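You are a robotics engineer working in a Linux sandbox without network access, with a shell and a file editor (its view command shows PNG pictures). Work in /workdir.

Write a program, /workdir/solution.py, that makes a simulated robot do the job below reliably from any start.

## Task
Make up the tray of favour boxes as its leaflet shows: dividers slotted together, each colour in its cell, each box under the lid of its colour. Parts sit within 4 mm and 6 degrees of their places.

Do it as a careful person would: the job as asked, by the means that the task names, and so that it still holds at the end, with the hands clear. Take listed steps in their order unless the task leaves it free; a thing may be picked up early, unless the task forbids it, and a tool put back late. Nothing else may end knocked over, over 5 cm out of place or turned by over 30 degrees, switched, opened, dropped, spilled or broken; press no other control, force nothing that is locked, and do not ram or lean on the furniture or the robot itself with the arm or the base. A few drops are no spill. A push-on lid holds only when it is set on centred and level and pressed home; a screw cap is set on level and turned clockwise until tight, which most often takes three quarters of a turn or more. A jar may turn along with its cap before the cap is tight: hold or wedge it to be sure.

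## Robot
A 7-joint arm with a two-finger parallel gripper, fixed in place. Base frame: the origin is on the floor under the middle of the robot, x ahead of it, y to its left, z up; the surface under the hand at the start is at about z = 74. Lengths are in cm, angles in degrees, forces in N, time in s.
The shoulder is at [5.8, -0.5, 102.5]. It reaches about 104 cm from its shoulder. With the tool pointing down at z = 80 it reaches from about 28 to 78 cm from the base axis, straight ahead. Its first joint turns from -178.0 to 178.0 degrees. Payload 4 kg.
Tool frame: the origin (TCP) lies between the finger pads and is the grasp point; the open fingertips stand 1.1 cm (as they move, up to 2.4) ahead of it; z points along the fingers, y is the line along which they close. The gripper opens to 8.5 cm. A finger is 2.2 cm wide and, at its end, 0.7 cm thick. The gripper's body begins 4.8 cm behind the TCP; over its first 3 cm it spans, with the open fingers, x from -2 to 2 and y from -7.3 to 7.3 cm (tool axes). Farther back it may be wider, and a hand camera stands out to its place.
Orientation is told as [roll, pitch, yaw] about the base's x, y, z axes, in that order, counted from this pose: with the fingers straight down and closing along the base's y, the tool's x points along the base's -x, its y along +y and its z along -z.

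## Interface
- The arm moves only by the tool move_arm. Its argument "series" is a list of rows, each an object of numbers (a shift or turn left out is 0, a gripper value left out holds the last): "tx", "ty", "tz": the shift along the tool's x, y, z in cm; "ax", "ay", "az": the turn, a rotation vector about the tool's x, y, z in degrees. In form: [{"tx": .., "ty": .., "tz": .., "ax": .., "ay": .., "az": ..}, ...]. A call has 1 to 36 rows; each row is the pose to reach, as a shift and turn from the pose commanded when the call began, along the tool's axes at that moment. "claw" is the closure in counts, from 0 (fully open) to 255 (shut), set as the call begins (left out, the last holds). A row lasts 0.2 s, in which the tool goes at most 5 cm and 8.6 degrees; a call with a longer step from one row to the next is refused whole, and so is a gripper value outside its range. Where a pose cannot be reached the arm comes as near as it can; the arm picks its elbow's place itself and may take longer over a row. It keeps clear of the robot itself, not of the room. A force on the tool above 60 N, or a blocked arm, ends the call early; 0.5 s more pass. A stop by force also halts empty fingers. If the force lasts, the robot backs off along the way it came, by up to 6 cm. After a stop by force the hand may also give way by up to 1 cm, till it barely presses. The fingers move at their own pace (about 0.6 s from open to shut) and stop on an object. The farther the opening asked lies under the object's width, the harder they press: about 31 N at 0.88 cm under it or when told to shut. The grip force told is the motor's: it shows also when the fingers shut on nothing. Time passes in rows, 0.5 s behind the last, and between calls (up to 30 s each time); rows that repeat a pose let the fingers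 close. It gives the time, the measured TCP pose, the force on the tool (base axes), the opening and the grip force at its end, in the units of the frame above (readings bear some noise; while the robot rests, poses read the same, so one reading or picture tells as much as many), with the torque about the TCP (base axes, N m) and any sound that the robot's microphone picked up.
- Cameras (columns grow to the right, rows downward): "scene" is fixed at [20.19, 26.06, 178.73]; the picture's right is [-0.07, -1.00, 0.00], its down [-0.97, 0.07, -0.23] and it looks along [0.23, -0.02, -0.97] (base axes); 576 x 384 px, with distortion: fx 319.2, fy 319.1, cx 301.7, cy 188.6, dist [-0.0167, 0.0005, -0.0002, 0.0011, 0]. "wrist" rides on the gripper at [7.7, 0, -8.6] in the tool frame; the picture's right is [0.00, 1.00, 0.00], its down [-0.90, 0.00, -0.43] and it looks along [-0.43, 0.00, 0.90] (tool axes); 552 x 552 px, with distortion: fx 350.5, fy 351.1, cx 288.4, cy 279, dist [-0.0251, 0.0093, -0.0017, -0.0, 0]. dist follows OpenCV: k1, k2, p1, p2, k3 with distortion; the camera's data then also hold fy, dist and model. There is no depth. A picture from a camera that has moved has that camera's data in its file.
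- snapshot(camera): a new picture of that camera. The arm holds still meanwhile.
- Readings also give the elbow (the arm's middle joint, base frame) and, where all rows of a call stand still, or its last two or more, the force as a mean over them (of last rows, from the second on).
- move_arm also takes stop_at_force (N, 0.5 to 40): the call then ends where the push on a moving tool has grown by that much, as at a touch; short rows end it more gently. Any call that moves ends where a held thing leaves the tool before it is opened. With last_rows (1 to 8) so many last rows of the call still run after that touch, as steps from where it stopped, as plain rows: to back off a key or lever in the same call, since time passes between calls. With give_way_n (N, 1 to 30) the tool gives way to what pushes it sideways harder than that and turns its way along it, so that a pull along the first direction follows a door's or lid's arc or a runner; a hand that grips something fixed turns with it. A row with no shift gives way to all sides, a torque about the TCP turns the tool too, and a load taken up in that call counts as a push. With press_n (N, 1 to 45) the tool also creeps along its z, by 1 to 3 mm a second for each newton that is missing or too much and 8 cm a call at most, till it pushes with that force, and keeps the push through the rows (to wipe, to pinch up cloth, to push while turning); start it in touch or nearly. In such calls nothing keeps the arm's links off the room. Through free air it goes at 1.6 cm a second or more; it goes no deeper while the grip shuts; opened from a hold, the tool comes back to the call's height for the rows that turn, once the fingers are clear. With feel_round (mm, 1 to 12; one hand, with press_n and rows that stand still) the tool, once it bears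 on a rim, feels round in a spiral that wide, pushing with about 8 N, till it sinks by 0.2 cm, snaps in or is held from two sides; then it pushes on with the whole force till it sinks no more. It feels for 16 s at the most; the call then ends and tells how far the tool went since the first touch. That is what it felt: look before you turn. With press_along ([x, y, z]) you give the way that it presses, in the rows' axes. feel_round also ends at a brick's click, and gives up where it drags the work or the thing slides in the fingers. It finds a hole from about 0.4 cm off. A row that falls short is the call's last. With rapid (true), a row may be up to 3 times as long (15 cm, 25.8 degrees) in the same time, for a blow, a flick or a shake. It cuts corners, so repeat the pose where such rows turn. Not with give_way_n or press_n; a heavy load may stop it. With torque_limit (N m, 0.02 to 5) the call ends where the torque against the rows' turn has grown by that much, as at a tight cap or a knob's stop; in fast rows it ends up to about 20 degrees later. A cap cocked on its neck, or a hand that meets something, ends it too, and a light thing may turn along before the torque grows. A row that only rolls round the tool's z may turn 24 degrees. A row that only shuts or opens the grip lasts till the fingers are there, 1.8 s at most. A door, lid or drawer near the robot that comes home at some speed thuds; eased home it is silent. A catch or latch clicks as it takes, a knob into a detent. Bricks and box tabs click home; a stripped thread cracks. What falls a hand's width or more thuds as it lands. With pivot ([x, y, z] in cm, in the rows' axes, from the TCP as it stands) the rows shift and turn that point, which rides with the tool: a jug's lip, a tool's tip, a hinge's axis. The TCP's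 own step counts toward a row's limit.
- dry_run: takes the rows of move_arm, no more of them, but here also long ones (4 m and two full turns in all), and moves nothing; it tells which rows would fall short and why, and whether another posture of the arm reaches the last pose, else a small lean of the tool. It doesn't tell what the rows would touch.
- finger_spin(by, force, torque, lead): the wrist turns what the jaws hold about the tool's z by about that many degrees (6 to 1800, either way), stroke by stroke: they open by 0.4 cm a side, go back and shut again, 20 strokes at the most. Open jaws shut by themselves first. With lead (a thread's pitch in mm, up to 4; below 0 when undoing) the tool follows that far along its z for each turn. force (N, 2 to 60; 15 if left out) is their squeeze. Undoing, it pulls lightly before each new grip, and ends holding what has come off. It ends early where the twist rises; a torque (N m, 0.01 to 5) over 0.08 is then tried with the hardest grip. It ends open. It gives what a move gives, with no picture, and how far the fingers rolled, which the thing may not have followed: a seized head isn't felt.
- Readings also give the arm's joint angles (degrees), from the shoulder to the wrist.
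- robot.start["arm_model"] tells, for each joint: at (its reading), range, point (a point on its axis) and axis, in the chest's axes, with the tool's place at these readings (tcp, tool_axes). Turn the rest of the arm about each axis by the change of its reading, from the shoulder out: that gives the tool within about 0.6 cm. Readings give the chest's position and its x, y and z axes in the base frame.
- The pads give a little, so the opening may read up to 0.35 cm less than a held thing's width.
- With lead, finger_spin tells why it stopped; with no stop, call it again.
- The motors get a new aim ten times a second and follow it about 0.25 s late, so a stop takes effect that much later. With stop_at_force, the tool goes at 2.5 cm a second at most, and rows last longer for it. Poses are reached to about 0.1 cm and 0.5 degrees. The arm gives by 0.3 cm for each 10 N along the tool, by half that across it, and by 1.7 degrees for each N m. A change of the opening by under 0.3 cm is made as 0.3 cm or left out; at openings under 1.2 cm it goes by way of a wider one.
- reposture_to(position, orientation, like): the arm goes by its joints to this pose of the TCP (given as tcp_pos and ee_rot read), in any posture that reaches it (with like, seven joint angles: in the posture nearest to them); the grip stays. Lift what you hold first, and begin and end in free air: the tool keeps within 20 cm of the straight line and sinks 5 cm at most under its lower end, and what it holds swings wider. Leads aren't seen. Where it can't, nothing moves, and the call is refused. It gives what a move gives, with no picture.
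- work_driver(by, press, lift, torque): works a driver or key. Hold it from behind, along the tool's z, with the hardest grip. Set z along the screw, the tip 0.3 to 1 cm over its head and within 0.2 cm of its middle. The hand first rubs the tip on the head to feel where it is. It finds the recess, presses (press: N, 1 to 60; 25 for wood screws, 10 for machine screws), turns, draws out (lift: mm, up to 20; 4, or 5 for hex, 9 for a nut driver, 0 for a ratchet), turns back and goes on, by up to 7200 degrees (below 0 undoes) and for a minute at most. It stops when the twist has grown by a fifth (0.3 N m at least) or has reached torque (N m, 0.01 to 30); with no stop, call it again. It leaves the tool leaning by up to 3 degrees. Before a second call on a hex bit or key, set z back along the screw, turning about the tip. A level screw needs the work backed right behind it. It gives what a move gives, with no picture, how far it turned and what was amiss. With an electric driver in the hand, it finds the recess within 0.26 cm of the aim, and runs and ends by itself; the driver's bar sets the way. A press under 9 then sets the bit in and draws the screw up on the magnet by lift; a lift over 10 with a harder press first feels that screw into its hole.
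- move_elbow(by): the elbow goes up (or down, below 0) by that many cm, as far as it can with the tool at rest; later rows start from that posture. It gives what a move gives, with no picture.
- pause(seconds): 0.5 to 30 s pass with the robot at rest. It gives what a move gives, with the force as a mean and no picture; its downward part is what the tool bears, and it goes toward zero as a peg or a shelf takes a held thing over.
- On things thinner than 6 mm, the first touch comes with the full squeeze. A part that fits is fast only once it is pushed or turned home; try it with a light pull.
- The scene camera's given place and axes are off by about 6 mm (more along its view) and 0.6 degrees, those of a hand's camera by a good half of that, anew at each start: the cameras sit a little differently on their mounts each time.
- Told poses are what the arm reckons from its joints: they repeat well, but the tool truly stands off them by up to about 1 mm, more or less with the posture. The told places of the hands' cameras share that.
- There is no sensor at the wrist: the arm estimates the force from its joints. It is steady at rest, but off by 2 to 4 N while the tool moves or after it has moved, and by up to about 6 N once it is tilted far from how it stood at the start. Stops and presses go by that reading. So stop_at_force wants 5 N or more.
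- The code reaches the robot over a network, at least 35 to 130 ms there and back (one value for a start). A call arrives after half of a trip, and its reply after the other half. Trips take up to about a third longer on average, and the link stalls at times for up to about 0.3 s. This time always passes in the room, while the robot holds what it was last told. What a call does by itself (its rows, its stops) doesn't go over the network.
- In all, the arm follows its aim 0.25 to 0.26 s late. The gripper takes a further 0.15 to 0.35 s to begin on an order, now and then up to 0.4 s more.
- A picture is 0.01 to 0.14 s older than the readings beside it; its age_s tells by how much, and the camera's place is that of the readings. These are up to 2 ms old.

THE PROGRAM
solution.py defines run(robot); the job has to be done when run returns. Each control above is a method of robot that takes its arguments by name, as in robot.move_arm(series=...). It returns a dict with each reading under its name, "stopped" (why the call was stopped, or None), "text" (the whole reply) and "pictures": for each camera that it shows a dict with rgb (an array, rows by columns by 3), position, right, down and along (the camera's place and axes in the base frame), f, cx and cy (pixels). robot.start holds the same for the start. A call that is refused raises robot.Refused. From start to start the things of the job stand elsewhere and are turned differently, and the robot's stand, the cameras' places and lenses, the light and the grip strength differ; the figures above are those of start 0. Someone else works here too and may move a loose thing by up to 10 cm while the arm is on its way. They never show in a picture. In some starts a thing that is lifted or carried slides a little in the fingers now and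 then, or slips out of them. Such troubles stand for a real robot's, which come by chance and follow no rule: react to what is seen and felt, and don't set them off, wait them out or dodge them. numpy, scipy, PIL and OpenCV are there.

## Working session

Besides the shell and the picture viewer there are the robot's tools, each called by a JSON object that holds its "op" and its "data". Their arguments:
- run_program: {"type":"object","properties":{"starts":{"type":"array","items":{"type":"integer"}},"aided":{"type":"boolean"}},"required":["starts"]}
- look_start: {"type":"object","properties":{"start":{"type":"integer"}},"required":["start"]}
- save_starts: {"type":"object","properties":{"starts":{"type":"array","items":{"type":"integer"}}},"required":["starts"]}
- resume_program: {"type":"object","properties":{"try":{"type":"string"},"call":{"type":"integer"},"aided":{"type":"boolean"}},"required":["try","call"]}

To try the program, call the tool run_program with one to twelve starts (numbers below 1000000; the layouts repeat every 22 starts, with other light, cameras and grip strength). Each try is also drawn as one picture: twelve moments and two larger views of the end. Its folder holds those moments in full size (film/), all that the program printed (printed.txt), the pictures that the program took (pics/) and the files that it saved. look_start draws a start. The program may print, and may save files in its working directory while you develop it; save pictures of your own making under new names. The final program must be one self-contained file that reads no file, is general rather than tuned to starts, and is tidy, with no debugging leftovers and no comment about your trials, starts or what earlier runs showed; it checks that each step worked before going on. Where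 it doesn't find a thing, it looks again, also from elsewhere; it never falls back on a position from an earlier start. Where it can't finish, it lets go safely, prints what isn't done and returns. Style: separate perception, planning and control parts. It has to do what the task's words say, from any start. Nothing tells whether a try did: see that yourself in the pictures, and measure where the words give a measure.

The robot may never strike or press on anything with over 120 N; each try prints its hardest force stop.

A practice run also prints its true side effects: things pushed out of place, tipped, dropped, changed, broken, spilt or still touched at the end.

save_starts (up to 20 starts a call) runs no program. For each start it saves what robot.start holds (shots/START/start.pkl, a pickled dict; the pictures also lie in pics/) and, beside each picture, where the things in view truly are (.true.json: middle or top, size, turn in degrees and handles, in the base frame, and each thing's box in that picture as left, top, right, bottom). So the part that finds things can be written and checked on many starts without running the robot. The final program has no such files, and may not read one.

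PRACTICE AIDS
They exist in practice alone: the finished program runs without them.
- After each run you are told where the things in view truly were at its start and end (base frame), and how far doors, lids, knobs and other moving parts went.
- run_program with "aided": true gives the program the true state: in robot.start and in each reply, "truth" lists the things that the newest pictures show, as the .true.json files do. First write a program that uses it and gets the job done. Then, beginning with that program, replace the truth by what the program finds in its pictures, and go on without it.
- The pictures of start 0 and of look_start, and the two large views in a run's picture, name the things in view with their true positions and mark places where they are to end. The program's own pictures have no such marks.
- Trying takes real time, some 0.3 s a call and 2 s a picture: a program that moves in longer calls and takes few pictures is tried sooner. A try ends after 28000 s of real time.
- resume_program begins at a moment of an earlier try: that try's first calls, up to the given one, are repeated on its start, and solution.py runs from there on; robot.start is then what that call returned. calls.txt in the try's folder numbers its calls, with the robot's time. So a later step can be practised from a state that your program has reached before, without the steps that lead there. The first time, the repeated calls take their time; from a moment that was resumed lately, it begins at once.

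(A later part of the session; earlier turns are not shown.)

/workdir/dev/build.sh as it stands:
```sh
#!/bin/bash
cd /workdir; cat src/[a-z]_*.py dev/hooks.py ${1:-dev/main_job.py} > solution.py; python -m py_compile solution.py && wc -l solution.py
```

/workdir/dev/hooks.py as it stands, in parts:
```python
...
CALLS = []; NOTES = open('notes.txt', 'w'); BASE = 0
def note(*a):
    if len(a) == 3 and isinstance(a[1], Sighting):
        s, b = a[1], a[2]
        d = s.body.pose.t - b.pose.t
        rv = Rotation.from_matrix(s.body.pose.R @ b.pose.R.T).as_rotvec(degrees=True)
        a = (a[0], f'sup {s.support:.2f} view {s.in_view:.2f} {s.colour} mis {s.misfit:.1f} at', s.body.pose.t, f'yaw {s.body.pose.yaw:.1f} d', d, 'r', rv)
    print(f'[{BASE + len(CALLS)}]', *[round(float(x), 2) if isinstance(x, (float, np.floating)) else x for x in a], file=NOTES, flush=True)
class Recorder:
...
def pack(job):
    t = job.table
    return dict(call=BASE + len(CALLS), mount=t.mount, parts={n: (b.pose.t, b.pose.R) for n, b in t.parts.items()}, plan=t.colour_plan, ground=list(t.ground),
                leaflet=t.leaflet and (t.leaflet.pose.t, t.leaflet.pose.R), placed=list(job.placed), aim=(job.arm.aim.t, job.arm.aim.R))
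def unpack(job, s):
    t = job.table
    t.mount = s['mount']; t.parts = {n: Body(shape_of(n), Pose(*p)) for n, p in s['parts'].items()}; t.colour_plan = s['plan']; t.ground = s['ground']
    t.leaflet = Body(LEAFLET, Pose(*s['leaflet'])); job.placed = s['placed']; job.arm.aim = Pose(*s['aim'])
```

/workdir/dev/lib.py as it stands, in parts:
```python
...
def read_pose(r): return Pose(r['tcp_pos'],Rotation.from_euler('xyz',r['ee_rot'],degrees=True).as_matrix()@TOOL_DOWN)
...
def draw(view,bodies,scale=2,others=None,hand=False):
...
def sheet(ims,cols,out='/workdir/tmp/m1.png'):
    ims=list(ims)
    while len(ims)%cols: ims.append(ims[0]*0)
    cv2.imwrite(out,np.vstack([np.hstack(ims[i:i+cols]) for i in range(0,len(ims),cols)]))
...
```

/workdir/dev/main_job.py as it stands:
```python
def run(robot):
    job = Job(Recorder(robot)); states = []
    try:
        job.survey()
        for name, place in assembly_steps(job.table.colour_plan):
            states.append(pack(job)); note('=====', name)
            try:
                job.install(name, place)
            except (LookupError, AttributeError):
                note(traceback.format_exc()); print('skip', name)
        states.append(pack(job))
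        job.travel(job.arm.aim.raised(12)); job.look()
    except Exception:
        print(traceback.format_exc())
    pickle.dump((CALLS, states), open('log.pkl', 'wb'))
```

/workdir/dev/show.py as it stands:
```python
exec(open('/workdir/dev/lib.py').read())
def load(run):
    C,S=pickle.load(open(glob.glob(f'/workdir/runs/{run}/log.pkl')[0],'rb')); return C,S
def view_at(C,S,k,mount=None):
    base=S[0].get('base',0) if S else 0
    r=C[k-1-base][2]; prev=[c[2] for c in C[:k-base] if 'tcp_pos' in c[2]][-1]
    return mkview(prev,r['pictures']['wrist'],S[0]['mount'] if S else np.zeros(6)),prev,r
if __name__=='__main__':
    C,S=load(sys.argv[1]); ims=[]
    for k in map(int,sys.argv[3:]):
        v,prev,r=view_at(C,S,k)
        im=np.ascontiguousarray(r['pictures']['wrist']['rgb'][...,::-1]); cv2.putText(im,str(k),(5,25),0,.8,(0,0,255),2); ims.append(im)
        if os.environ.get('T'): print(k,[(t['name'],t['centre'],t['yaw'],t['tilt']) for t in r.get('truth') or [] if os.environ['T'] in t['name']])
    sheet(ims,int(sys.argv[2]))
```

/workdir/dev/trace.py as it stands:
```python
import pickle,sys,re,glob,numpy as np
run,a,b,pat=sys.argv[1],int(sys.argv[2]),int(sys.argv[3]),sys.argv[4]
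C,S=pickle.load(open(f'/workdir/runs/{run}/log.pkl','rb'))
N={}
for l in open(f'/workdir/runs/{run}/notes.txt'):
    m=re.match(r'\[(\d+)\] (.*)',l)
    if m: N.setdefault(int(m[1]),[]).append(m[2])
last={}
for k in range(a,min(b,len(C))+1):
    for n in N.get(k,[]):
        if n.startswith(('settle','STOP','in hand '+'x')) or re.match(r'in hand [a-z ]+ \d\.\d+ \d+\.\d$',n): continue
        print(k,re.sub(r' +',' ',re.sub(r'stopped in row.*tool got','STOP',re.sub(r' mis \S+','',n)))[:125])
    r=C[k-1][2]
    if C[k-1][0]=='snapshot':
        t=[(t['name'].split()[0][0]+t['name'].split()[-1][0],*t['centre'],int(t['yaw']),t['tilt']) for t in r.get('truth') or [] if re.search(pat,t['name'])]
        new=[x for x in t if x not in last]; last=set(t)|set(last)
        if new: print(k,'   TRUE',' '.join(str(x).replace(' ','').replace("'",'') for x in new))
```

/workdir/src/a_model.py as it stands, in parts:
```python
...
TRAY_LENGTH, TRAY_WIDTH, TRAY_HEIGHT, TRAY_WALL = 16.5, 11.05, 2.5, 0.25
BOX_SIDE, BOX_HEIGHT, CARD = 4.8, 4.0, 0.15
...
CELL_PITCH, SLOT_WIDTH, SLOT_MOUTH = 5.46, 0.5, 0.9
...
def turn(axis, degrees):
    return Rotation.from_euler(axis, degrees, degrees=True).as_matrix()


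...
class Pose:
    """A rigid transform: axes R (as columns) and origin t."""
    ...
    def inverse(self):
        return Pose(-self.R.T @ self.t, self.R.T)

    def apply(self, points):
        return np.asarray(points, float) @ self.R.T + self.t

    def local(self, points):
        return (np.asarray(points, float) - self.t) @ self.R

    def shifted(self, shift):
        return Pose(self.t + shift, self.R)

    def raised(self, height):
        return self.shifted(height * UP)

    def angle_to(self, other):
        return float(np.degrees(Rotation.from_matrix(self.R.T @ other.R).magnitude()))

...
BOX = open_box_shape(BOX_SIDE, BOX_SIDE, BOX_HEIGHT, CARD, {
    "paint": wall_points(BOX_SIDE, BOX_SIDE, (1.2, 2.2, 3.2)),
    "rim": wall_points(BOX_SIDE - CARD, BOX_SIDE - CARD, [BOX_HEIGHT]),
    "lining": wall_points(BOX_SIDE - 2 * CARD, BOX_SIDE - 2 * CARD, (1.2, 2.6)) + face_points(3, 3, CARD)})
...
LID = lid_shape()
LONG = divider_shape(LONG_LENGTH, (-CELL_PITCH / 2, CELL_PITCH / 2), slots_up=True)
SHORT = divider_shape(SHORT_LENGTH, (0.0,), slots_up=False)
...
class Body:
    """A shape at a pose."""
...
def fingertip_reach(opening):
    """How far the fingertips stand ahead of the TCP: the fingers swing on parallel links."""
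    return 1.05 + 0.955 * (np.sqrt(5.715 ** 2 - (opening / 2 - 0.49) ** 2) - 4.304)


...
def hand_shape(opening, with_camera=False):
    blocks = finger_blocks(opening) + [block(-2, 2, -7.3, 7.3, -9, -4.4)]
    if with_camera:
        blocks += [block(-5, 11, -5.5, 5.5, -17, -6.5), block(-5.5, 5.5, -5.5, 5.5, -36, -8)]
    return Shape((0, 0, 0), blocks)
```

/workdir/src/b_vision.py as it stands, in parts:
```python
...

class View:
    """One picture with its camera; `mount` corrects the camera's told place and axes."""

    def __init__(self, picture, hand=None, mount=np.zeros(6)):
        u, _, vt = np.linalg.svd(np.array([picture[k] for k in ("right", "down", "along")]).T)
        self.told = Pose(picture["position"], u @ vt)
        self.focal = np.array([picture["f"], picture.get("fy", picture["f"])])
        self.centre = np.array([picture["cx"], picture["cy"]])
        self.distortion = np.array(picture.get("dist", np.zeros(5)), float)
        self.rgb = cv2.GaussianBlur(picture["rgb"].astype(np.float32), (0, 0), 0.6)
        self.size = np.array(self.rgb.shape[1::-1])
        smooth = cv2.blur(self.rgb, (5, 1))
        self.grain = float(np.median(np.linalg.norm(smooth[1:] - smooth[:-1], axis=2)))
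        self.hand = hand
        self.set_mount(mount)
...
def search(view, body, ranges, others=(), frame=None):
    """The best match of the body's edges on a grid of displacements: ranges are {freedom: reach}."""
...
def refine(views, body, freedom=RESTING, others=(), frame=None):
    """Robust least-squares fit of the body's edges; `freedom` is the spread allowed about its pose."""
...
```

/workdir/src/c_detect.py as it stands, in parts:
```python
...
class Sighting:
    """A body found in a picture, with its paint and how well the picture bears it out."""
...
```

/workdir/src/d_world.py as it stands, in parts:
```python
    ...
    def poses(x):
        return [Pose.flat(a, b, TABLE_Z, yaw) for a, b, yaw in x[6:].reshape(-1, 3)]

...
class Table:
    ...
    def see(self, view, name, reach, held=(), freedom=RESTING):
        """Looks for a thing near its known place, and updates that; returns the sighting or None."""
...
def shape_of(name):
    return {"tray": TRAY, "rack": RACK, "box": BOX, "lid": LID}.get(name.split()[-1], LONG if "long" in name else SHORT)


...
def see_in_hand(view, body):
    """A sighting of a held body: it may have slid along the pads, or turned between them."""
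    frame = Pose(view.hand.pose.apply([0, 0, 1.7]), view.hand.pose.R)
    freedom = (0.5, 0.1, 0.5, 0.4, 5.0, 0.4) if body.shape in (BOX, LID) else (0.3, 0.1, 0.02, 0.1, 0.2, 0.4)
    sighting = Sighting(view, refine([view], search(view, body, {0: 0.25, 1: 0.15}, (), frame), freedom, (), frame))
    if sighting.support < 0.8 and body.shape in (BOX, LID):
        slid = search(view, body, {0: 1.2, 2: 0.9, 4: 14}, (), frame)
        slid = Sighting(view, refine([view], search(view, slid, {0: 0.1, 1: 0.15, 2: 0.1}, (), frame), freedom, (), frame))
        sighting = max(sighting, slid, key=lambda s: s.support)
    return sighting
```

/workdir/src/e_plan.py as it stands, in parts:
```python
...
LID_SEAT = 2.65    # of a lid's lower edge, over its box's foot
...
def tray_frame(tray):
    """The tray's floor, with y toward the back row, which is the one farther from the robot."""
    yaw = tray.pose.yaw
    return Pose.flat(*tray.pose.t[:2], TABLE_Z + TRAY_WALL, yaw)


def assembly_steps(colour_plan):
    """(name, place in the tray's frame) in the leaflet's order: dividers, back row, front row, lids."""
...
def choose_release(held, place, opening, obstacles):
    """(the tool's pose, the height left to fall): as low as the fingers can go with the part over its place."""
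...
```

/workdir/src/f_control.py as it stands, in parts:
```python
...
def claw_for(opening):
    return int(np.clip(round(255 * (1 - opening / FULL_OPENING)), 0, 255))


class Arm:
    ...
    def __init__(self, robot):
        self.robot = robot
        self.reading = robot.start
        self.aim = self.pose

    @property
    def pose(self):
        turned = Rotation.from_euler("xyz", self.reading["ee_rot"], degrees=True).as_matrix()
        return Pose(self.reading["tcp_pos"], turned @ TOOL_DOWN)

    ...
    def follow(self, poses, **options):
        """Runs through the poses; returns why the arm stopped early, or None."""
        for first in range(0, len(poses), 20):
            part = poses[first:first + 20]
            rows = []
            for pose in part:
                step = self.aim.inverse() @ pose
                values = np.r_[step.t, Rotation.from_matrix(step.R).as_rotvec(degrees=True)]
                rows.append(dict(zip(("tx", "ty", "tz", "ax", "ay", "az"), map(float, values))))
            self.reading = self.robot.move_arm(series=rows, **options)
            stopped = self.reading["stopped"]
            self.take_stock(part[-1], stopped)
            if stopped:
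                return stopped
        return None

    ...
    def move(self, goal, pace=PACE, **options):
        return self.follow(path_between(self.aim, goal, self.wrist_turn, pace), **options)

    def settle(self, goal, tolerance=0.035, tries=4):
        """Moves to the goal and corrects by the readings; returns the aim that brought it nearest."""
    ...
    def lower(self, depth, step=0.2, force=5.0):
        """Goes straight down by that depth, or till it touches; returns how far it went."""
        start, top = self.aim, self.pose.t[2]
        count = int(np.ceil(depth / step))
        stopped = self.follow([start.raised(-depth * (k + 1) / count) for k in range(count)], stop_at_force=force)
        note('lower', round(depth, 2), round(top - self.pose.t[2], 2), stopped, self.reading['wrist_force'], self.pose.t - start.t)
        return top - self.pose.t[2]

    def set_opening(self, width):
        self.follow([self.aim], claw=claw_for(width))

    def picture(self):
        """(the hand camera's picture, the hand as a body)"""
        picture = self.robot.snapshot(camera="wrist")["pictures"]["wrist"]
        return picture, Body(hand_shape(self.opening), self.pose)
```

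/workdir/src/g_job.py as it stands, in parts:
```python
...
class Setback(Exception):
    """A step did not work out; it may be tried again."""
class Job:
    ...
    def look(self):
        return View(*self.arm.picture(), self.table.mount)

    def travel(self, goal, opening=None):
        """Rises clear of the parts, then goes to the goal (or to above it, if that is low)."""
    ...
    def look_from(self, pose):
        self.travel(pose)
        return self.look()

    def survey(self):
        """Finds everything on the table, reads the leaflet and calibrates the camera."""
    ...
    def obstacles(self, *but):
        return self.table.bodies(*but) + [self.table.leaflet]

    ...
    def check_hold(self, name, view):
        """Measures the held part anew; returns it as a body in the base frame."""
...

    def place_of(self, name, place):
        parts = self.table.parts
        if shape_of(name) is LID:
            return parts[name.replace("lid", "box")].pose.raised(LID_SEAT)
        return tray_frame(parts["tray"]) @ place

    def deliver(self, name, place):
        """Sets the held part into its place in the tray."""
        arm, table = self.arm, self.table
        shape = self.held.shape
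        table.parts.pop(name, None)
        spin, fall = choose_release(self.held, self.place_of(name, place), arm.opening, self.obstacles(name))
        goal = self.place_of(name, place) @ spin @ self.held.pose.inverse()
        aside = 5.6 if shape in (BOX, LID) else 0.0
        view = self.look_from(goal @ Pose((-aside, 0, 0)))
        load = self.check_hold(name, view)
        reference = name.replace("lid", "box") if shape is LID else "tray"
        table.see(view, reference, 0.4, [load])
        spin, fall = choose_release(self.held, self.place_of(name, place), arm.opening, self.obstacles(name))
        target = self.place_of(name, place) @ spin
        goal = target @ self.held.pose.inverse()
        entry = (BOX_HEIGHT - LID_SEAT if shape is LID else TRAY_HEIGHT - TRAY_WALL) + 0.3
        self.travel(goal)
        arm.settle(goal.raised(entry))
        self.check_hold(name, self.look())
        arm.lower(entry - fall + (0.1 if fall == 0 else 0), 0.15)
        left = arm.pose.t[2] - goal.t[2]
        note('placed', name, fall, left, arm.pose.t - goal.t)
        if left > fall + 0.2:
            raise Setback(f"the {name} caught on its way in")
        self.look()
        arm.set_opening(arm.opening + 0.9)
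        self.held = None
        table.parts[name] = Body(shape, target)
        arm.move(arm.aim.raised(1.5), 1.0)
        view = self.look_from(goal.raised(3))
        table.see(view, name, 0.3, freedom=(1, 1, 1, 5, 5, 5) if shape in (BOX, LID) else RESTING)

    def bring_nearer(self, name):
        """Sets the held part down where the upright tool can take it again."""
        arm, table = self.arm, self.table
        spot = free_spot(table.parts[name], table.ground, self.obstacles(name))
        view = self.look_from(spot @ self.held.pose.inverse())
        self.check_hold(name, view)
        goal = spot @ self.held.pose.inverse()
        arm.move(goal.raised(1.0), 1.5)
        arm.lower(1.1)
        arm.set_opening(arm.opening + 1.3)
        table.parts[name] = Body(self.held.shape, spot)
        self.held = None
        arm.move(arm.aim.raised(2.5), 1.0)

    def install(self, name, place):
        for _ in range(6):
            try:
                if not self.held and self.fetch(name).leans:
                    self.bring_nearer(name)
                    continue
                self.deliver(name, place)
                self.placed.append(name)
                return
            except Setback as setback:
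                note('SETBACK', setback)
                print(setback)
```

View /workdir/tmp/m1.png

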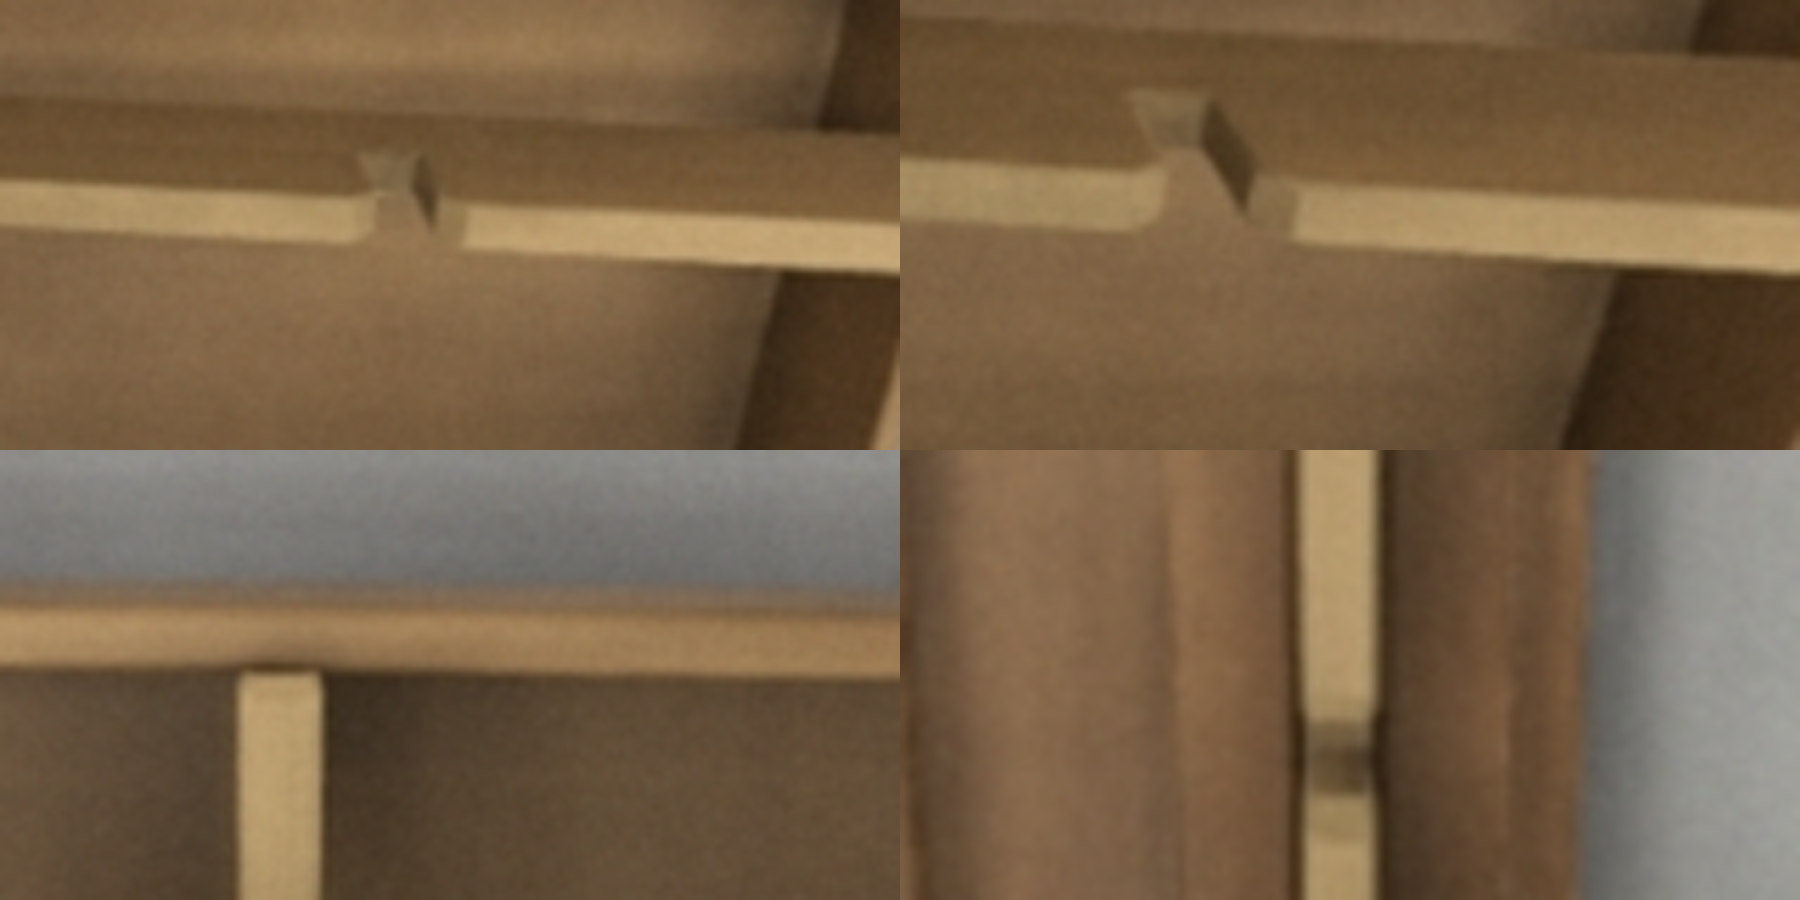

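```bash
cd /workdir && python - <<'E'
import pickle
C,S=pickle.load(open('/workdir/runs/011_start2/log.pkl','rb'))
print([k for k,c in enumerate(C,1) if c[0]=='snapshot'][12:32])
E
python dev/show.py 011_start2 3 36 44 51 59 61 64 ; python dev/trace.py 011_start2 50 72 'short'
```

```text
[30, 36, 38, 44, 46, 51, 53, 59, 61, 64, 66, 71, 73, 79, 81, 87, 89, 94, 96, 102]
51 long divider sup 0.99 view 1.00 brown at [47.91 19.86 74.25] yaw -142.4 d [ 0.07 -0.05 -0. ] r [ 0. -0. -0.1]
51 ===== first short divider
51    TRUE (sd,61.6,26.5,76.1,-39,0) (sd,64.0,29.5,76.1,-39,0)
53 first short divider sup 1.00 view 1.00 brown at [61.63 26.48 75. ] yaw 141.2 d [ 0.02 -0.05 -0. ] r [-0. -0. 0.01]
56 lower 2.0 2.02 None [0.0, 1.2, -0.3] [ 0.04 -0.01 -1.99]
57 gripped first short divider 0.4 23.5
59 in hand sup 0.93 view 0.54 brown at [61.58 26.46 80.05] yaw 141.3 d [-0.03 -0. 0. ] r [0.01 0.02 0.08]
59    TRUE (sd,61.6,26.5,81.2,-39,0)
61 in hand sup 0.97 view 0.54 brown at [49.97 21.56 80. ] yaw 127.7 d [-0. -0.01 -0. ] r [ 0.03 0.02 -0. ]
61 tray sup 0.97 view 0.80 brown at [47.86 19.94 73.98] yaw -142.3 d [ 0.02 0.04 -0.02] r [ 0. -0. 0.03]
61    TRUE (sd,50.0,21.6,81.1,-52,0)
64 in hand sup 1.00 view 0.54 brown at [50.08 21.64 76.76] yaw 127.7 d [ 0.03 0.02 -0. ] r [ 0.01 0.01 -0.06]
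64    TRUE (sd,50.1,21.7,77.9,-52,0)
65 lower 2.65 2.47 None [-0.3, 1.5, 3.4] [ 0.07 0.04 -2.51]
65 placed first short divider 0.0 0.04 [0.07 0.04 0.04]
66    TRUE (sd,50.1,21.7,75.4,-52,0)
71 first short divider sup 1.00 view 0.98 brown at [50.09 21.64 74.25] yaw 127.7 d [0.07 0.02 0. ] r [0. 0. 0.]
71 ===== second short divider
```

View /workdir/tmp/m1.png

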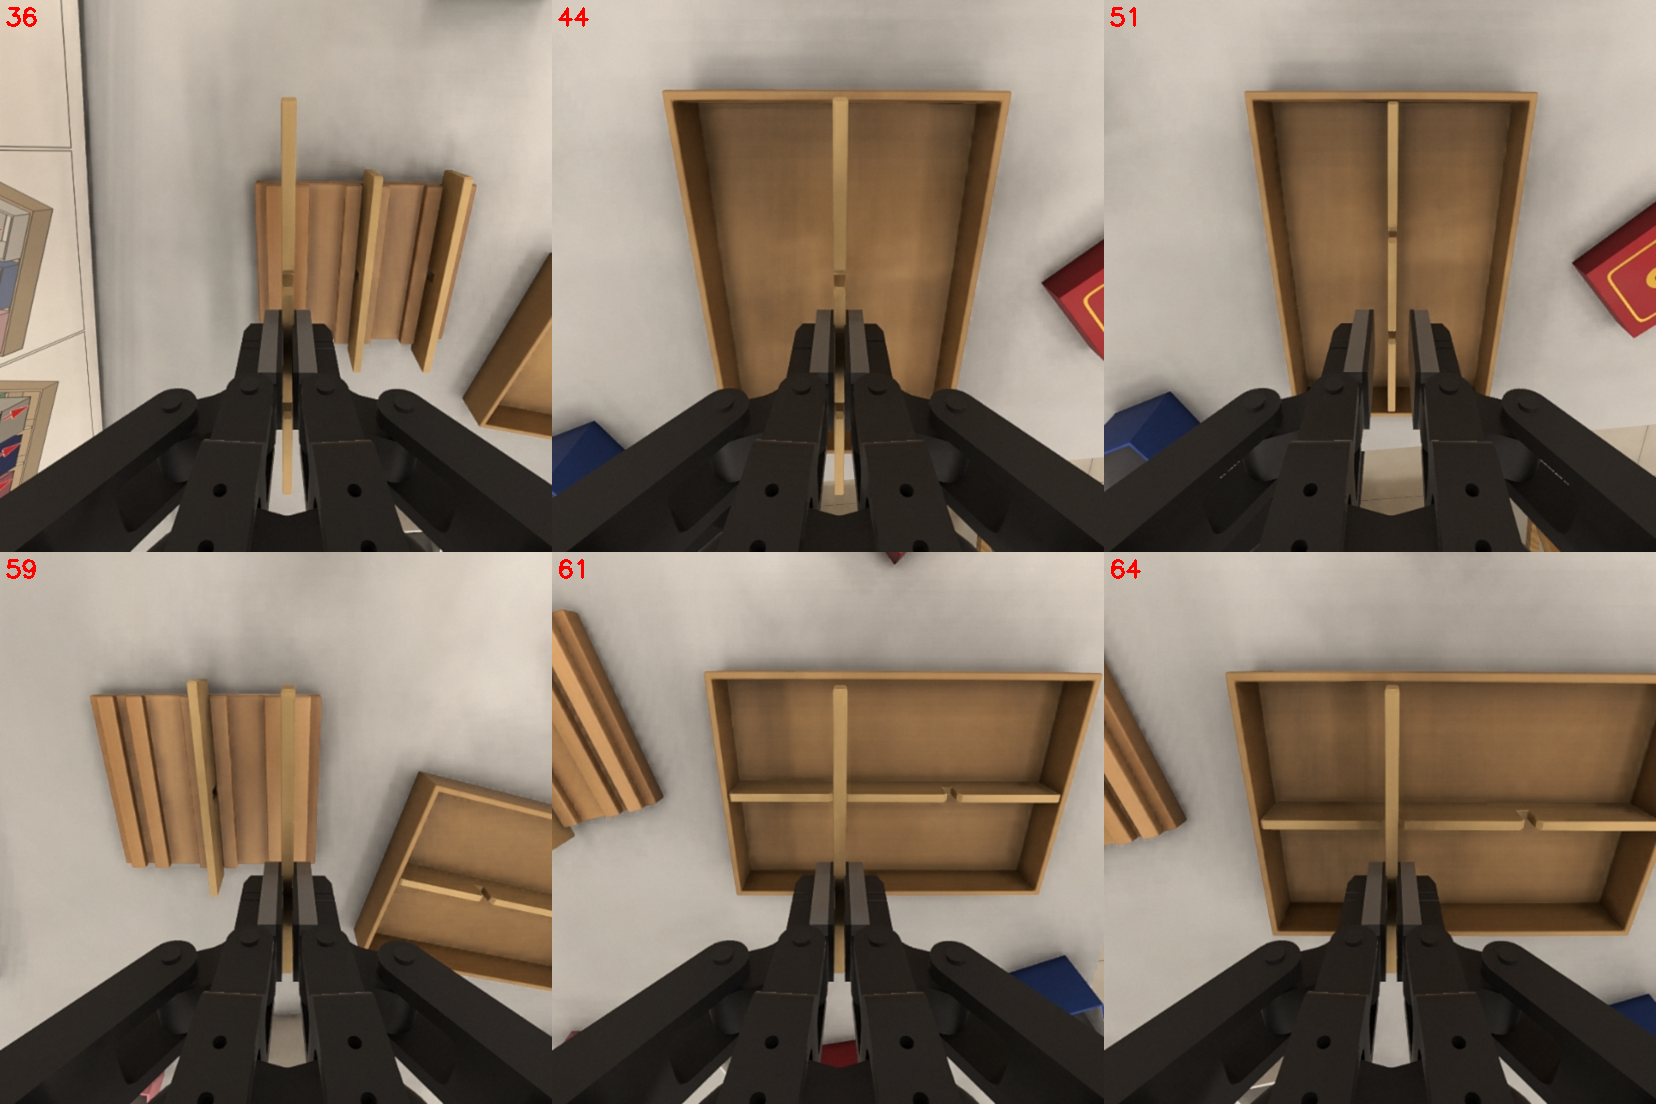

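```bash
cd /workdir && python dev/trace.py 011_start3 52 75 'short' | cut -c1-110; cat > dev/t12.py <<'E'
exec(open('/workdir/dev/show.py').read().split("if __name__")[0])
C,S=load('011_start3')
ks=[k for k,c in enumerate(C,1) if c[0]=='snapshot' and k>56][:3]
ims=[]
for k in ks:
    v,prev,r=view_at(C,S,k)
    t=min(r['truth'],key=lambda t:np.linalg.norm(np.array(t['centre'])-v.hand.pose.apply([0,0,2])))
    b=Body(SHORT,v.hand.pose@Pose((1.8,0,fingertip_reach(.4)+.9),turn('x',180)))
    print(k,v.hand.pose.local(t['centre']),v.hand.pose.local(b.middle))
    im=draw(v,[b],4); ims.append(np.vstack([im[440:700,1000:1300],im[1500:1800,1000:1300]]))
sheet(ims,3)
E
python dev/t12.py
```

```text
52 lower 2.0 2.02 None [-0.1, 0.5, -0.2] [ 0. 0.01 -2.02]
53 gripped first short divider 0.4 38.4
55 in hand sup 0.87 view 0.54 brown at [46.39 42.92 80. ] yaw 128.8 d [-0.01 0.01 0. ] r [0.02 0.02 0.11]
55    TRUE (sd,46.4,42.9,81.1,-51,1) (sd,49.3,45.4,76.1,-51,0)
57 in hand sup 0.97 view 0.57 brown at [36.24 29.88 80.02] yaw 129.3 d [-0.1 0.07 -0. ] r [-0.04 -0.03 -0.05]
57 tray sup 0.95 view 0.76 brown at [38.42 31.49 74.01] yaw 39.7 d [-0.02 -0.06 0.01] r [ 0. -0. 0.01]
57    TRUE (sd,36.3,29.8,81.1,-51,0)
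60 in hand sup 0.97 view 0.57 brown at [36.28 29.83 76.8 ] yaw 129.7 d [-0.05 0.13 -0. ] r [ 0. 0. -0.05]
60    TRUE (sd,36.4,29.7,77.9,-50,0)
61 lower 2.65 2.5 None [1.6, 1.9, 5.2] [-0. -0.03 -2.49]
61 placed first short divider 0.0 0.06 [-0. -0.03 0.06]
62    TRUE (sd,36.5,29.7,75.4,-50,0)
67 first short divider sup 1.00 view 0.93 brown at [36.41 29.7 74.25] yaw 129.7 d [ 0.1 -0.05 -0. ] r [-0. -0.
67 ===== second short divider
69 second short divider sup 1.00 view 1.00 brown at [49.32 45.37 75. ] yaw 129.0 d [-0.05 0.02 0. ] r [-0. -0.
72 lower 2.0 2.11 None [-0.8, 0.8, 1.4] [-0. -0.05 -2.04]
73 gripped second short divider 0.4 39.6
75 in hand sup 0.97 view 0.54 brown at [49.29 45.39 80.08] yaw 129.1 d [ 0.02 -0.02 0. ] r [ 0.02 0.02 -0.07]
75    TRUE (sd,49.3,45.4,81.1,-51,0)
57 [ 1.838 -0.033  2.204] [ 1.8  -0.    2.19]
60 [1.891 0.021 2.183] [1.8  0.   2.19]
62 [1.817 0.102 2.187] [1.8  0.   2.19]
```

View /workdir/tmp/m1.png

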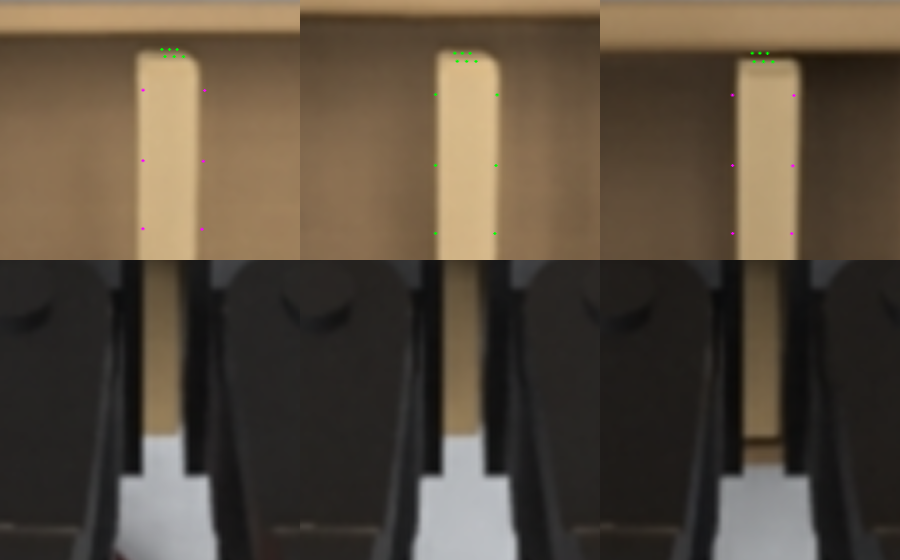

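```bash
cd /workdir && cat > dev/t13.py <<'E'
exec(open('/workdir/dev/show.py').read().split("if __name__")[0])
C,S=load('011_start2')
D=[];rows=[]
for k,c in enumerate(C,1):
    if c[0]=='snapshot':
        v,prev,r=view_at(C,S,k)
        rel=v.hand.pose.inverse()@v.told
        D.append(np.r_[rel.t,Rotation.from_matrix(rel.R).as_rotvec(degrees=True)]); rows.append(len(C[k-2][1].get('series',[])))
D=np.array(D);rows=np.array(rows); print(np.median(D,0)); print(D.std(0)); print(D[rows<=1].std(0),D[rows>5].std(0)); print(list(r.keys()), r['pictures']['wrist']['position'], r['pictures']['wrist']['right'])
# one-row moves: asked shift against the shift read
E=[]
for k in range(1,len(C)):
    n,kw,r=C[k]
    if n=='move_arm' and len(kw['series'])==1 and C[k-1][0]=='move_arm' and not C[k-1][2]['stopped']:
        a,b=read_pose(C[k-1][2]),read_pose(r); s=kw['series'][0]
        E.append(np.r_[s['tx'],s['ty'],s['tz'],a.local(b.t),'claw' in kw])
E=np.array(E); print(len(E)); z=E[np.abs(E[:,:3]).max(1)<1e-6]; print('zero rows',len(z),np.abs(z[:,3:6]).mean(0),np.abs(z[:,3:6]).max(0))
print(E[(np.abs(E[:,:3]).max(1)>1e-6)&(np.abs(E[:,:3]).max(1)<.3)][:25,[0,3,1,4,2,5]].round(2))
E
python dev/t13.py
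```

```text
[  7.729  -0.043  -8.613 -20.009 -19.965  88.468]
[0.016 0.023 0.025 0.06  0.053 0.04 ]
[0.011 0.021 0.017 0.061 0.037 0.029] [0.019 0.024 0.028 0.059 0.057 0.045]
['stopped', 'text', 'taken', 'truth', 'pictures'] [ 52.32  26.88 103.56] [ 0.614 -0.789  0.002]
81
zero rows 18 [0.02  0.016 0.04 ] [0.083 0.059 0.173]
[[ 0.04  0.02 -0.    0.    0.   -0.05]
 [ 0.02  0.09 -0.   -0.05  0.   -0.01]
 [-0.03 -0.04  0.03  0.16 -0.    0.03]
 [-0.02  0.03 -0.02 -0.   -0.    0.03]
 [-0.03 -0.    0.    0.02 -0.   -0.03]
 [-0.03  0.   -0.01  0.   -0.    0.  ]
 [-0.03 -0.09 -0.01 -0.08 -0.    0.  ]
 [ 0.09  0.14  0.02  0.03  0.   -0.05]
 [-0.02 -0.01  0.02  0.01 -0.   -0.01]
 [-0.03 -0.06 -0.03 -0.06 -0.   -0.02]
 [-0.02 -0.01  0.02  0.    0.   -0.05]
 [-0.01 -0.06  0.02  0.06  0.   -0.02]
 [ 0.03 -0.   -0.01 -0.    0.    0.01]
 [-0.03 -0.02 -0.01 -0.02 -0.   -0.  ]
 [-0.01 -0.03 -0.03  0.   -0.   -0.01]
 [ 0.   -0.07 -0.03 -0.11  0.    0.02]
 [ 0.04  0.11  0.03  0.01  0.    0.  ]
 [-0.02  0.   -0.   -0.   -0.   -0.03]
 [-0.02  0.   -0.    0.   -0.    0.  ]
 [-0.02  0.   -0.    0.   -0.    0.  ]
 [-0.04 -0.06 -0.01 -0.06 -0.   -0.02]
 [-0.01 -0.09  0.02  0.07  0.    0.03]
 [ 0.05  0.08 -0.02 -0.07  0.   -0.03]]
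```

```bash
cd /workdir && python - <<'E'
import re
def sub(f,a,b):
    s=open(f).read(); assert a in s,(f,a); open(f,'w').write(s.replace(a,b,1))
sub('src/b_vision.py','''class View:
    """One picture with its camera; `mount` corrects the camera's told place and axes."""

    def __init__(self, picture, hand=None, mount=np.zeros(6)):
        u, _, vt = np.linalg.svd(np.array([picture[k] for k in ("right", "down", "along")]).T)
        self.told = Pose(picture["position"], u @ vt)
''','''def told_camera(picture):
    u, _, vt = np.linalg.svd(np.array([picture[k] for k in ("right", "down", "along")]).T)
    return Pose(picture["position"], u @ vt)


class View:
    """One picture with its camera; `mount` corrects the camera's told place and axes."""

    def __init__(self, picture, hand=None, mount=np.zeros(6)):
        self.told = told_camera(picture)
''')
sub('src/f_control.py','''        self.aim = self.pose

''','''        self.aim = self.pose
        self.tool_in_camera = told_camera(robot.start["pictures"]["wrist"]).inverse() @ self.pose

''')
sub('src/f_control.py','''        return picture, Body(hand_shape(self.opening), self.pose)''','''        return picture, Body(hand_shape(self.opening), told_camera(picture) @ self.tool_in_camera)''')
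sub('src/f_control.py','''    def set_opening(self, width):
        self.follow([self.aim], claw=claw_for(width))
''','''    def feel(self, stations, step=0.15, force=5.0):
        """Goes slowly through the stations; returns False if it touched something on the way."""
        path = [self.aim]
        for station in stations:
            a, b = path[-1], station
            turning = Rotation.from_matrix(a.R.T @ b.R).as_rotvec()
            count = int(np.ceil(max(np.linalg.norm(b.t - a.t) / step, a.angle_to(b), 0.1)))
            path += [Pose(a.t + k * (b.t - a.t), a.R @ Rotation.from_rotvec(k * turning).as_matrix())
                     for k in np.arange(1, count + 1) / count]
        return self.follow(path[1:], stop_at_force=force) is None

    def set_opening(self, width, rows=1):
        self.follow([self.aim] * rows, claw=claw_for(width))
''')
sub('src/f_control.py','range(0, len(poses), 20):\n            part = poses[first:first + 20]','range(0, len(poses), 20):\n            part = poses[first:first + 20]')
sub('src/d_world.py','''    sighting = Sighting(view, refine([view], search(view, body, {0: 0.25, 1: 0.15}, (), frame), freedom, (), frame))
''','''    ranges = {0: 0.25, 1: 0.15} if body.shape in (BOX, LID) else {1: 0.15}
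    sighting = Sighting(view, refine([view], search(view, body, ranges, (), frame), freedom, (), frame))
''')
open('src/e_plan.py','a').write('''

def crossing(place, long_divider):
    """A short divider's place, moved to meet the slot of the long one as that truly stands."""
    slots = long_divider.pose.apply([(s * CELL_PITCH / 2, 0, 0) for s in (-1, 1)])
    offset = min(place.local(slots), key=np.linalg.norm)
    return place @ Pose((np.clip(offset[0], -0.06, 0.06), np.clip(offset[1], -0.12, 0.12), 0))


def tip_in(shape, place):
    """A divider's stations on its way into the tray: one end dips in and meets the wall, then the other."""
    rim, half = TRAY_HEIGHT - TRAY_WALL, shape.size[0] / 2
    dip = turn("y", np.degrees(0.4 / half))
    return [place @ Pose((x, 0, z), R) for x, z, R in (
        (-0.25, rim + 0.75, dip), (-0.25, rim - 0.05, dip), (0.12, rim - 0.05, dip),
        (0.12, rim - 0.5, np.eye(3)), (0, rim - 0.6, np.eye(3)))]
''')
s=open('src/g_job.py').read()
a=s.index('    def place_of'); b=s.index('    def bring_nearer')
s=s[:a]+'''    def place_of(self, name, place):
        parts = self.table.parts
        if shape_of(name) is LID:
            return parts[name.replace("lid", "box")].pose.raised(LID_SEAT)
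        place = tray_frame(parts["tray"]) @ place
        return crossing(place, parts["long divider"]) if shape_of(name) is SHORT else place

    def line_up(self, name, place):
        """Looks at the held part and its place together; returns that place and the height left to fall."""
        arm, table = self.arm, self.table
        shape = self.held.shape
        spin, fall = choose_release(self.held, self.place_of(name, place), arm.opening, self.obstacles(name))
        goal = self.place_of(name, place) @ spin @ self.held.pose.inverse()
        aside = 5.6 if shape in (BOX, LID) else 0.0
        view = self.look_from(goal @ Pose((-aside, 0, 0)))
        load = self.check_hold(name, view)
        for reference in {LID: [name.replace("lid", "box")], SHORT: ["tray", "long divider"]}.get(shape, ["tray"]):
            table.see(view, reference, 0.4, [load])
        spin, fall = choose_release(self.held, self.place_of(name, place), arm.opening, self.obstacles(name))
        return self.place_of(name, place) @ spin, fall

    def deliver_divider(self, name, place):
        arm, table = self.arm, self.table
        shape = self.held.shape
        table.parts.pop(name, None)
        target, _ = self.line_up(name, place)
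        stations = [station @ self.held.pose.inverse() for station in tip_in(shape, target)]
        goal = target @ self.held.pose.inverse()
        offset = arm.settle(stations[0], 0.05, 3).t - stations[0].t
        self.check_hold(name, self.look())
        if not arm.feel([station.shifted(offset * [0.5, 0.5, 0]) for station in stations[1:]]):
            raise Setback(f"the {name} caught on the tray")
        self.look()
        arm.lower(arm.aim.t[2] - goal.t[2], 0.15)
        left = arm.pose.t[2] - goal.t[2]
        note('placed', name, left, arm.pose.t - goal.t, arm.reading['wrist_force'])
        if left > 1.3:
            raise Setback(f"the {name} caught on its way in")
        self.held = None
        table.parts[name] = Body(shape, target)
        arm.set_opening(0.8, 5)
        self.look()
        arm.set_opening(2.0)
        self.look()
        arm.move(arm.aim.raised(2.5), 1.0)
        view = self.look_from(goal.raised(4) @ Pose((0, 4, 0)))
        if not table.see(view, name, 0.3):
            raise LookupError(f"the {name} does not stand in its place")

    def deliver(self, name, place):
        """Sets the held part into its place in the tray."""
        arm, table = self.arm, self.table
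        shape = self.held.shape
        if shape in (LONG, SHORT):
            return self.deliver_divider(name, place)
        table.parts.pop(name, None)
        target, fall = self.line_up(name, place)
        goal = target @ self.held.pose.inverse()
        entry = (BOX_HEIGHT - LID_SEAT if shape is LID else TRAY_HEIGHT - TRAY_WALL) + 0.3
        self.travel(goal)
        arm.settle(goal.raised(entry))
        self.check_hold(name, self.look())
        arm.lower(entry - fall + (0.1 if fall == 0 else 0), 0.15)
        left = arm.pose.t[2] - goal.t[2]
        note('placed', name, fall, left, arm.pose.t - goal.t)
        if left > fall + 0.25:
            raise Setback(f"the {name} caught on its way in")
        arm.set_opening(arm.opening + 0.9)
        self.held = None
        table.parts[name] = Body(shape, target)
        arm.move(arm.aim.raised(1.5), 1.0)
        view = self.look_from(goal.raised(3))
        table.see(view, name, 0.3, freedom=(1, 1, 1, 5, 5, 5))

'''+s[b:]
s=s.replace('''                print(setback)
''','''                if not self.held and name not in self.table.parts:
                    raise LookupError(name)
        raise LookupError(name)
''')
open('src/g_job.py','w').write(s)
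open('dev/main_job.py','w').write('''def run(robot):
    job = Job(Recorder(robot)); states = []
    try:
        job.survey()
        for name, place in assembly_steps(job.table.colour_plan):
            states.append(pack(job)); note('=====', name)
            job.install(name, place)
        states.append(pack(job))
    except Exception as e:
        note(traceback.format_exc()); print('FAILED', repr(e)[:150])
    try:
        job.travel(job.arm.aim.raised(12)); job.look(); job.arm.robot.snapshot(camera='scene')
    except Exception as e:
        pass
    pickle.dump((CALLS, states), open('log.pkl', 'wb'))
''')
sub('dev/hooks.py',"placed=list(job.placed),","placed=list(job.placed), tic=(job.arm.tool_in_camera.t, job.arm.tool_in_camera.R),")
sub('dev/hooks.py',"job.placed = s['placed'];","job.placed = s['placed']; job.arm.tool_in_camera = Pose(*s['tic']);")
E
dev/build.sh; nproc; free -g | head -2
```

```text
1484 solution.py
2
               total        used        free      shared  buff/cache   available
Mem:               3           0           3           0           0           3
```

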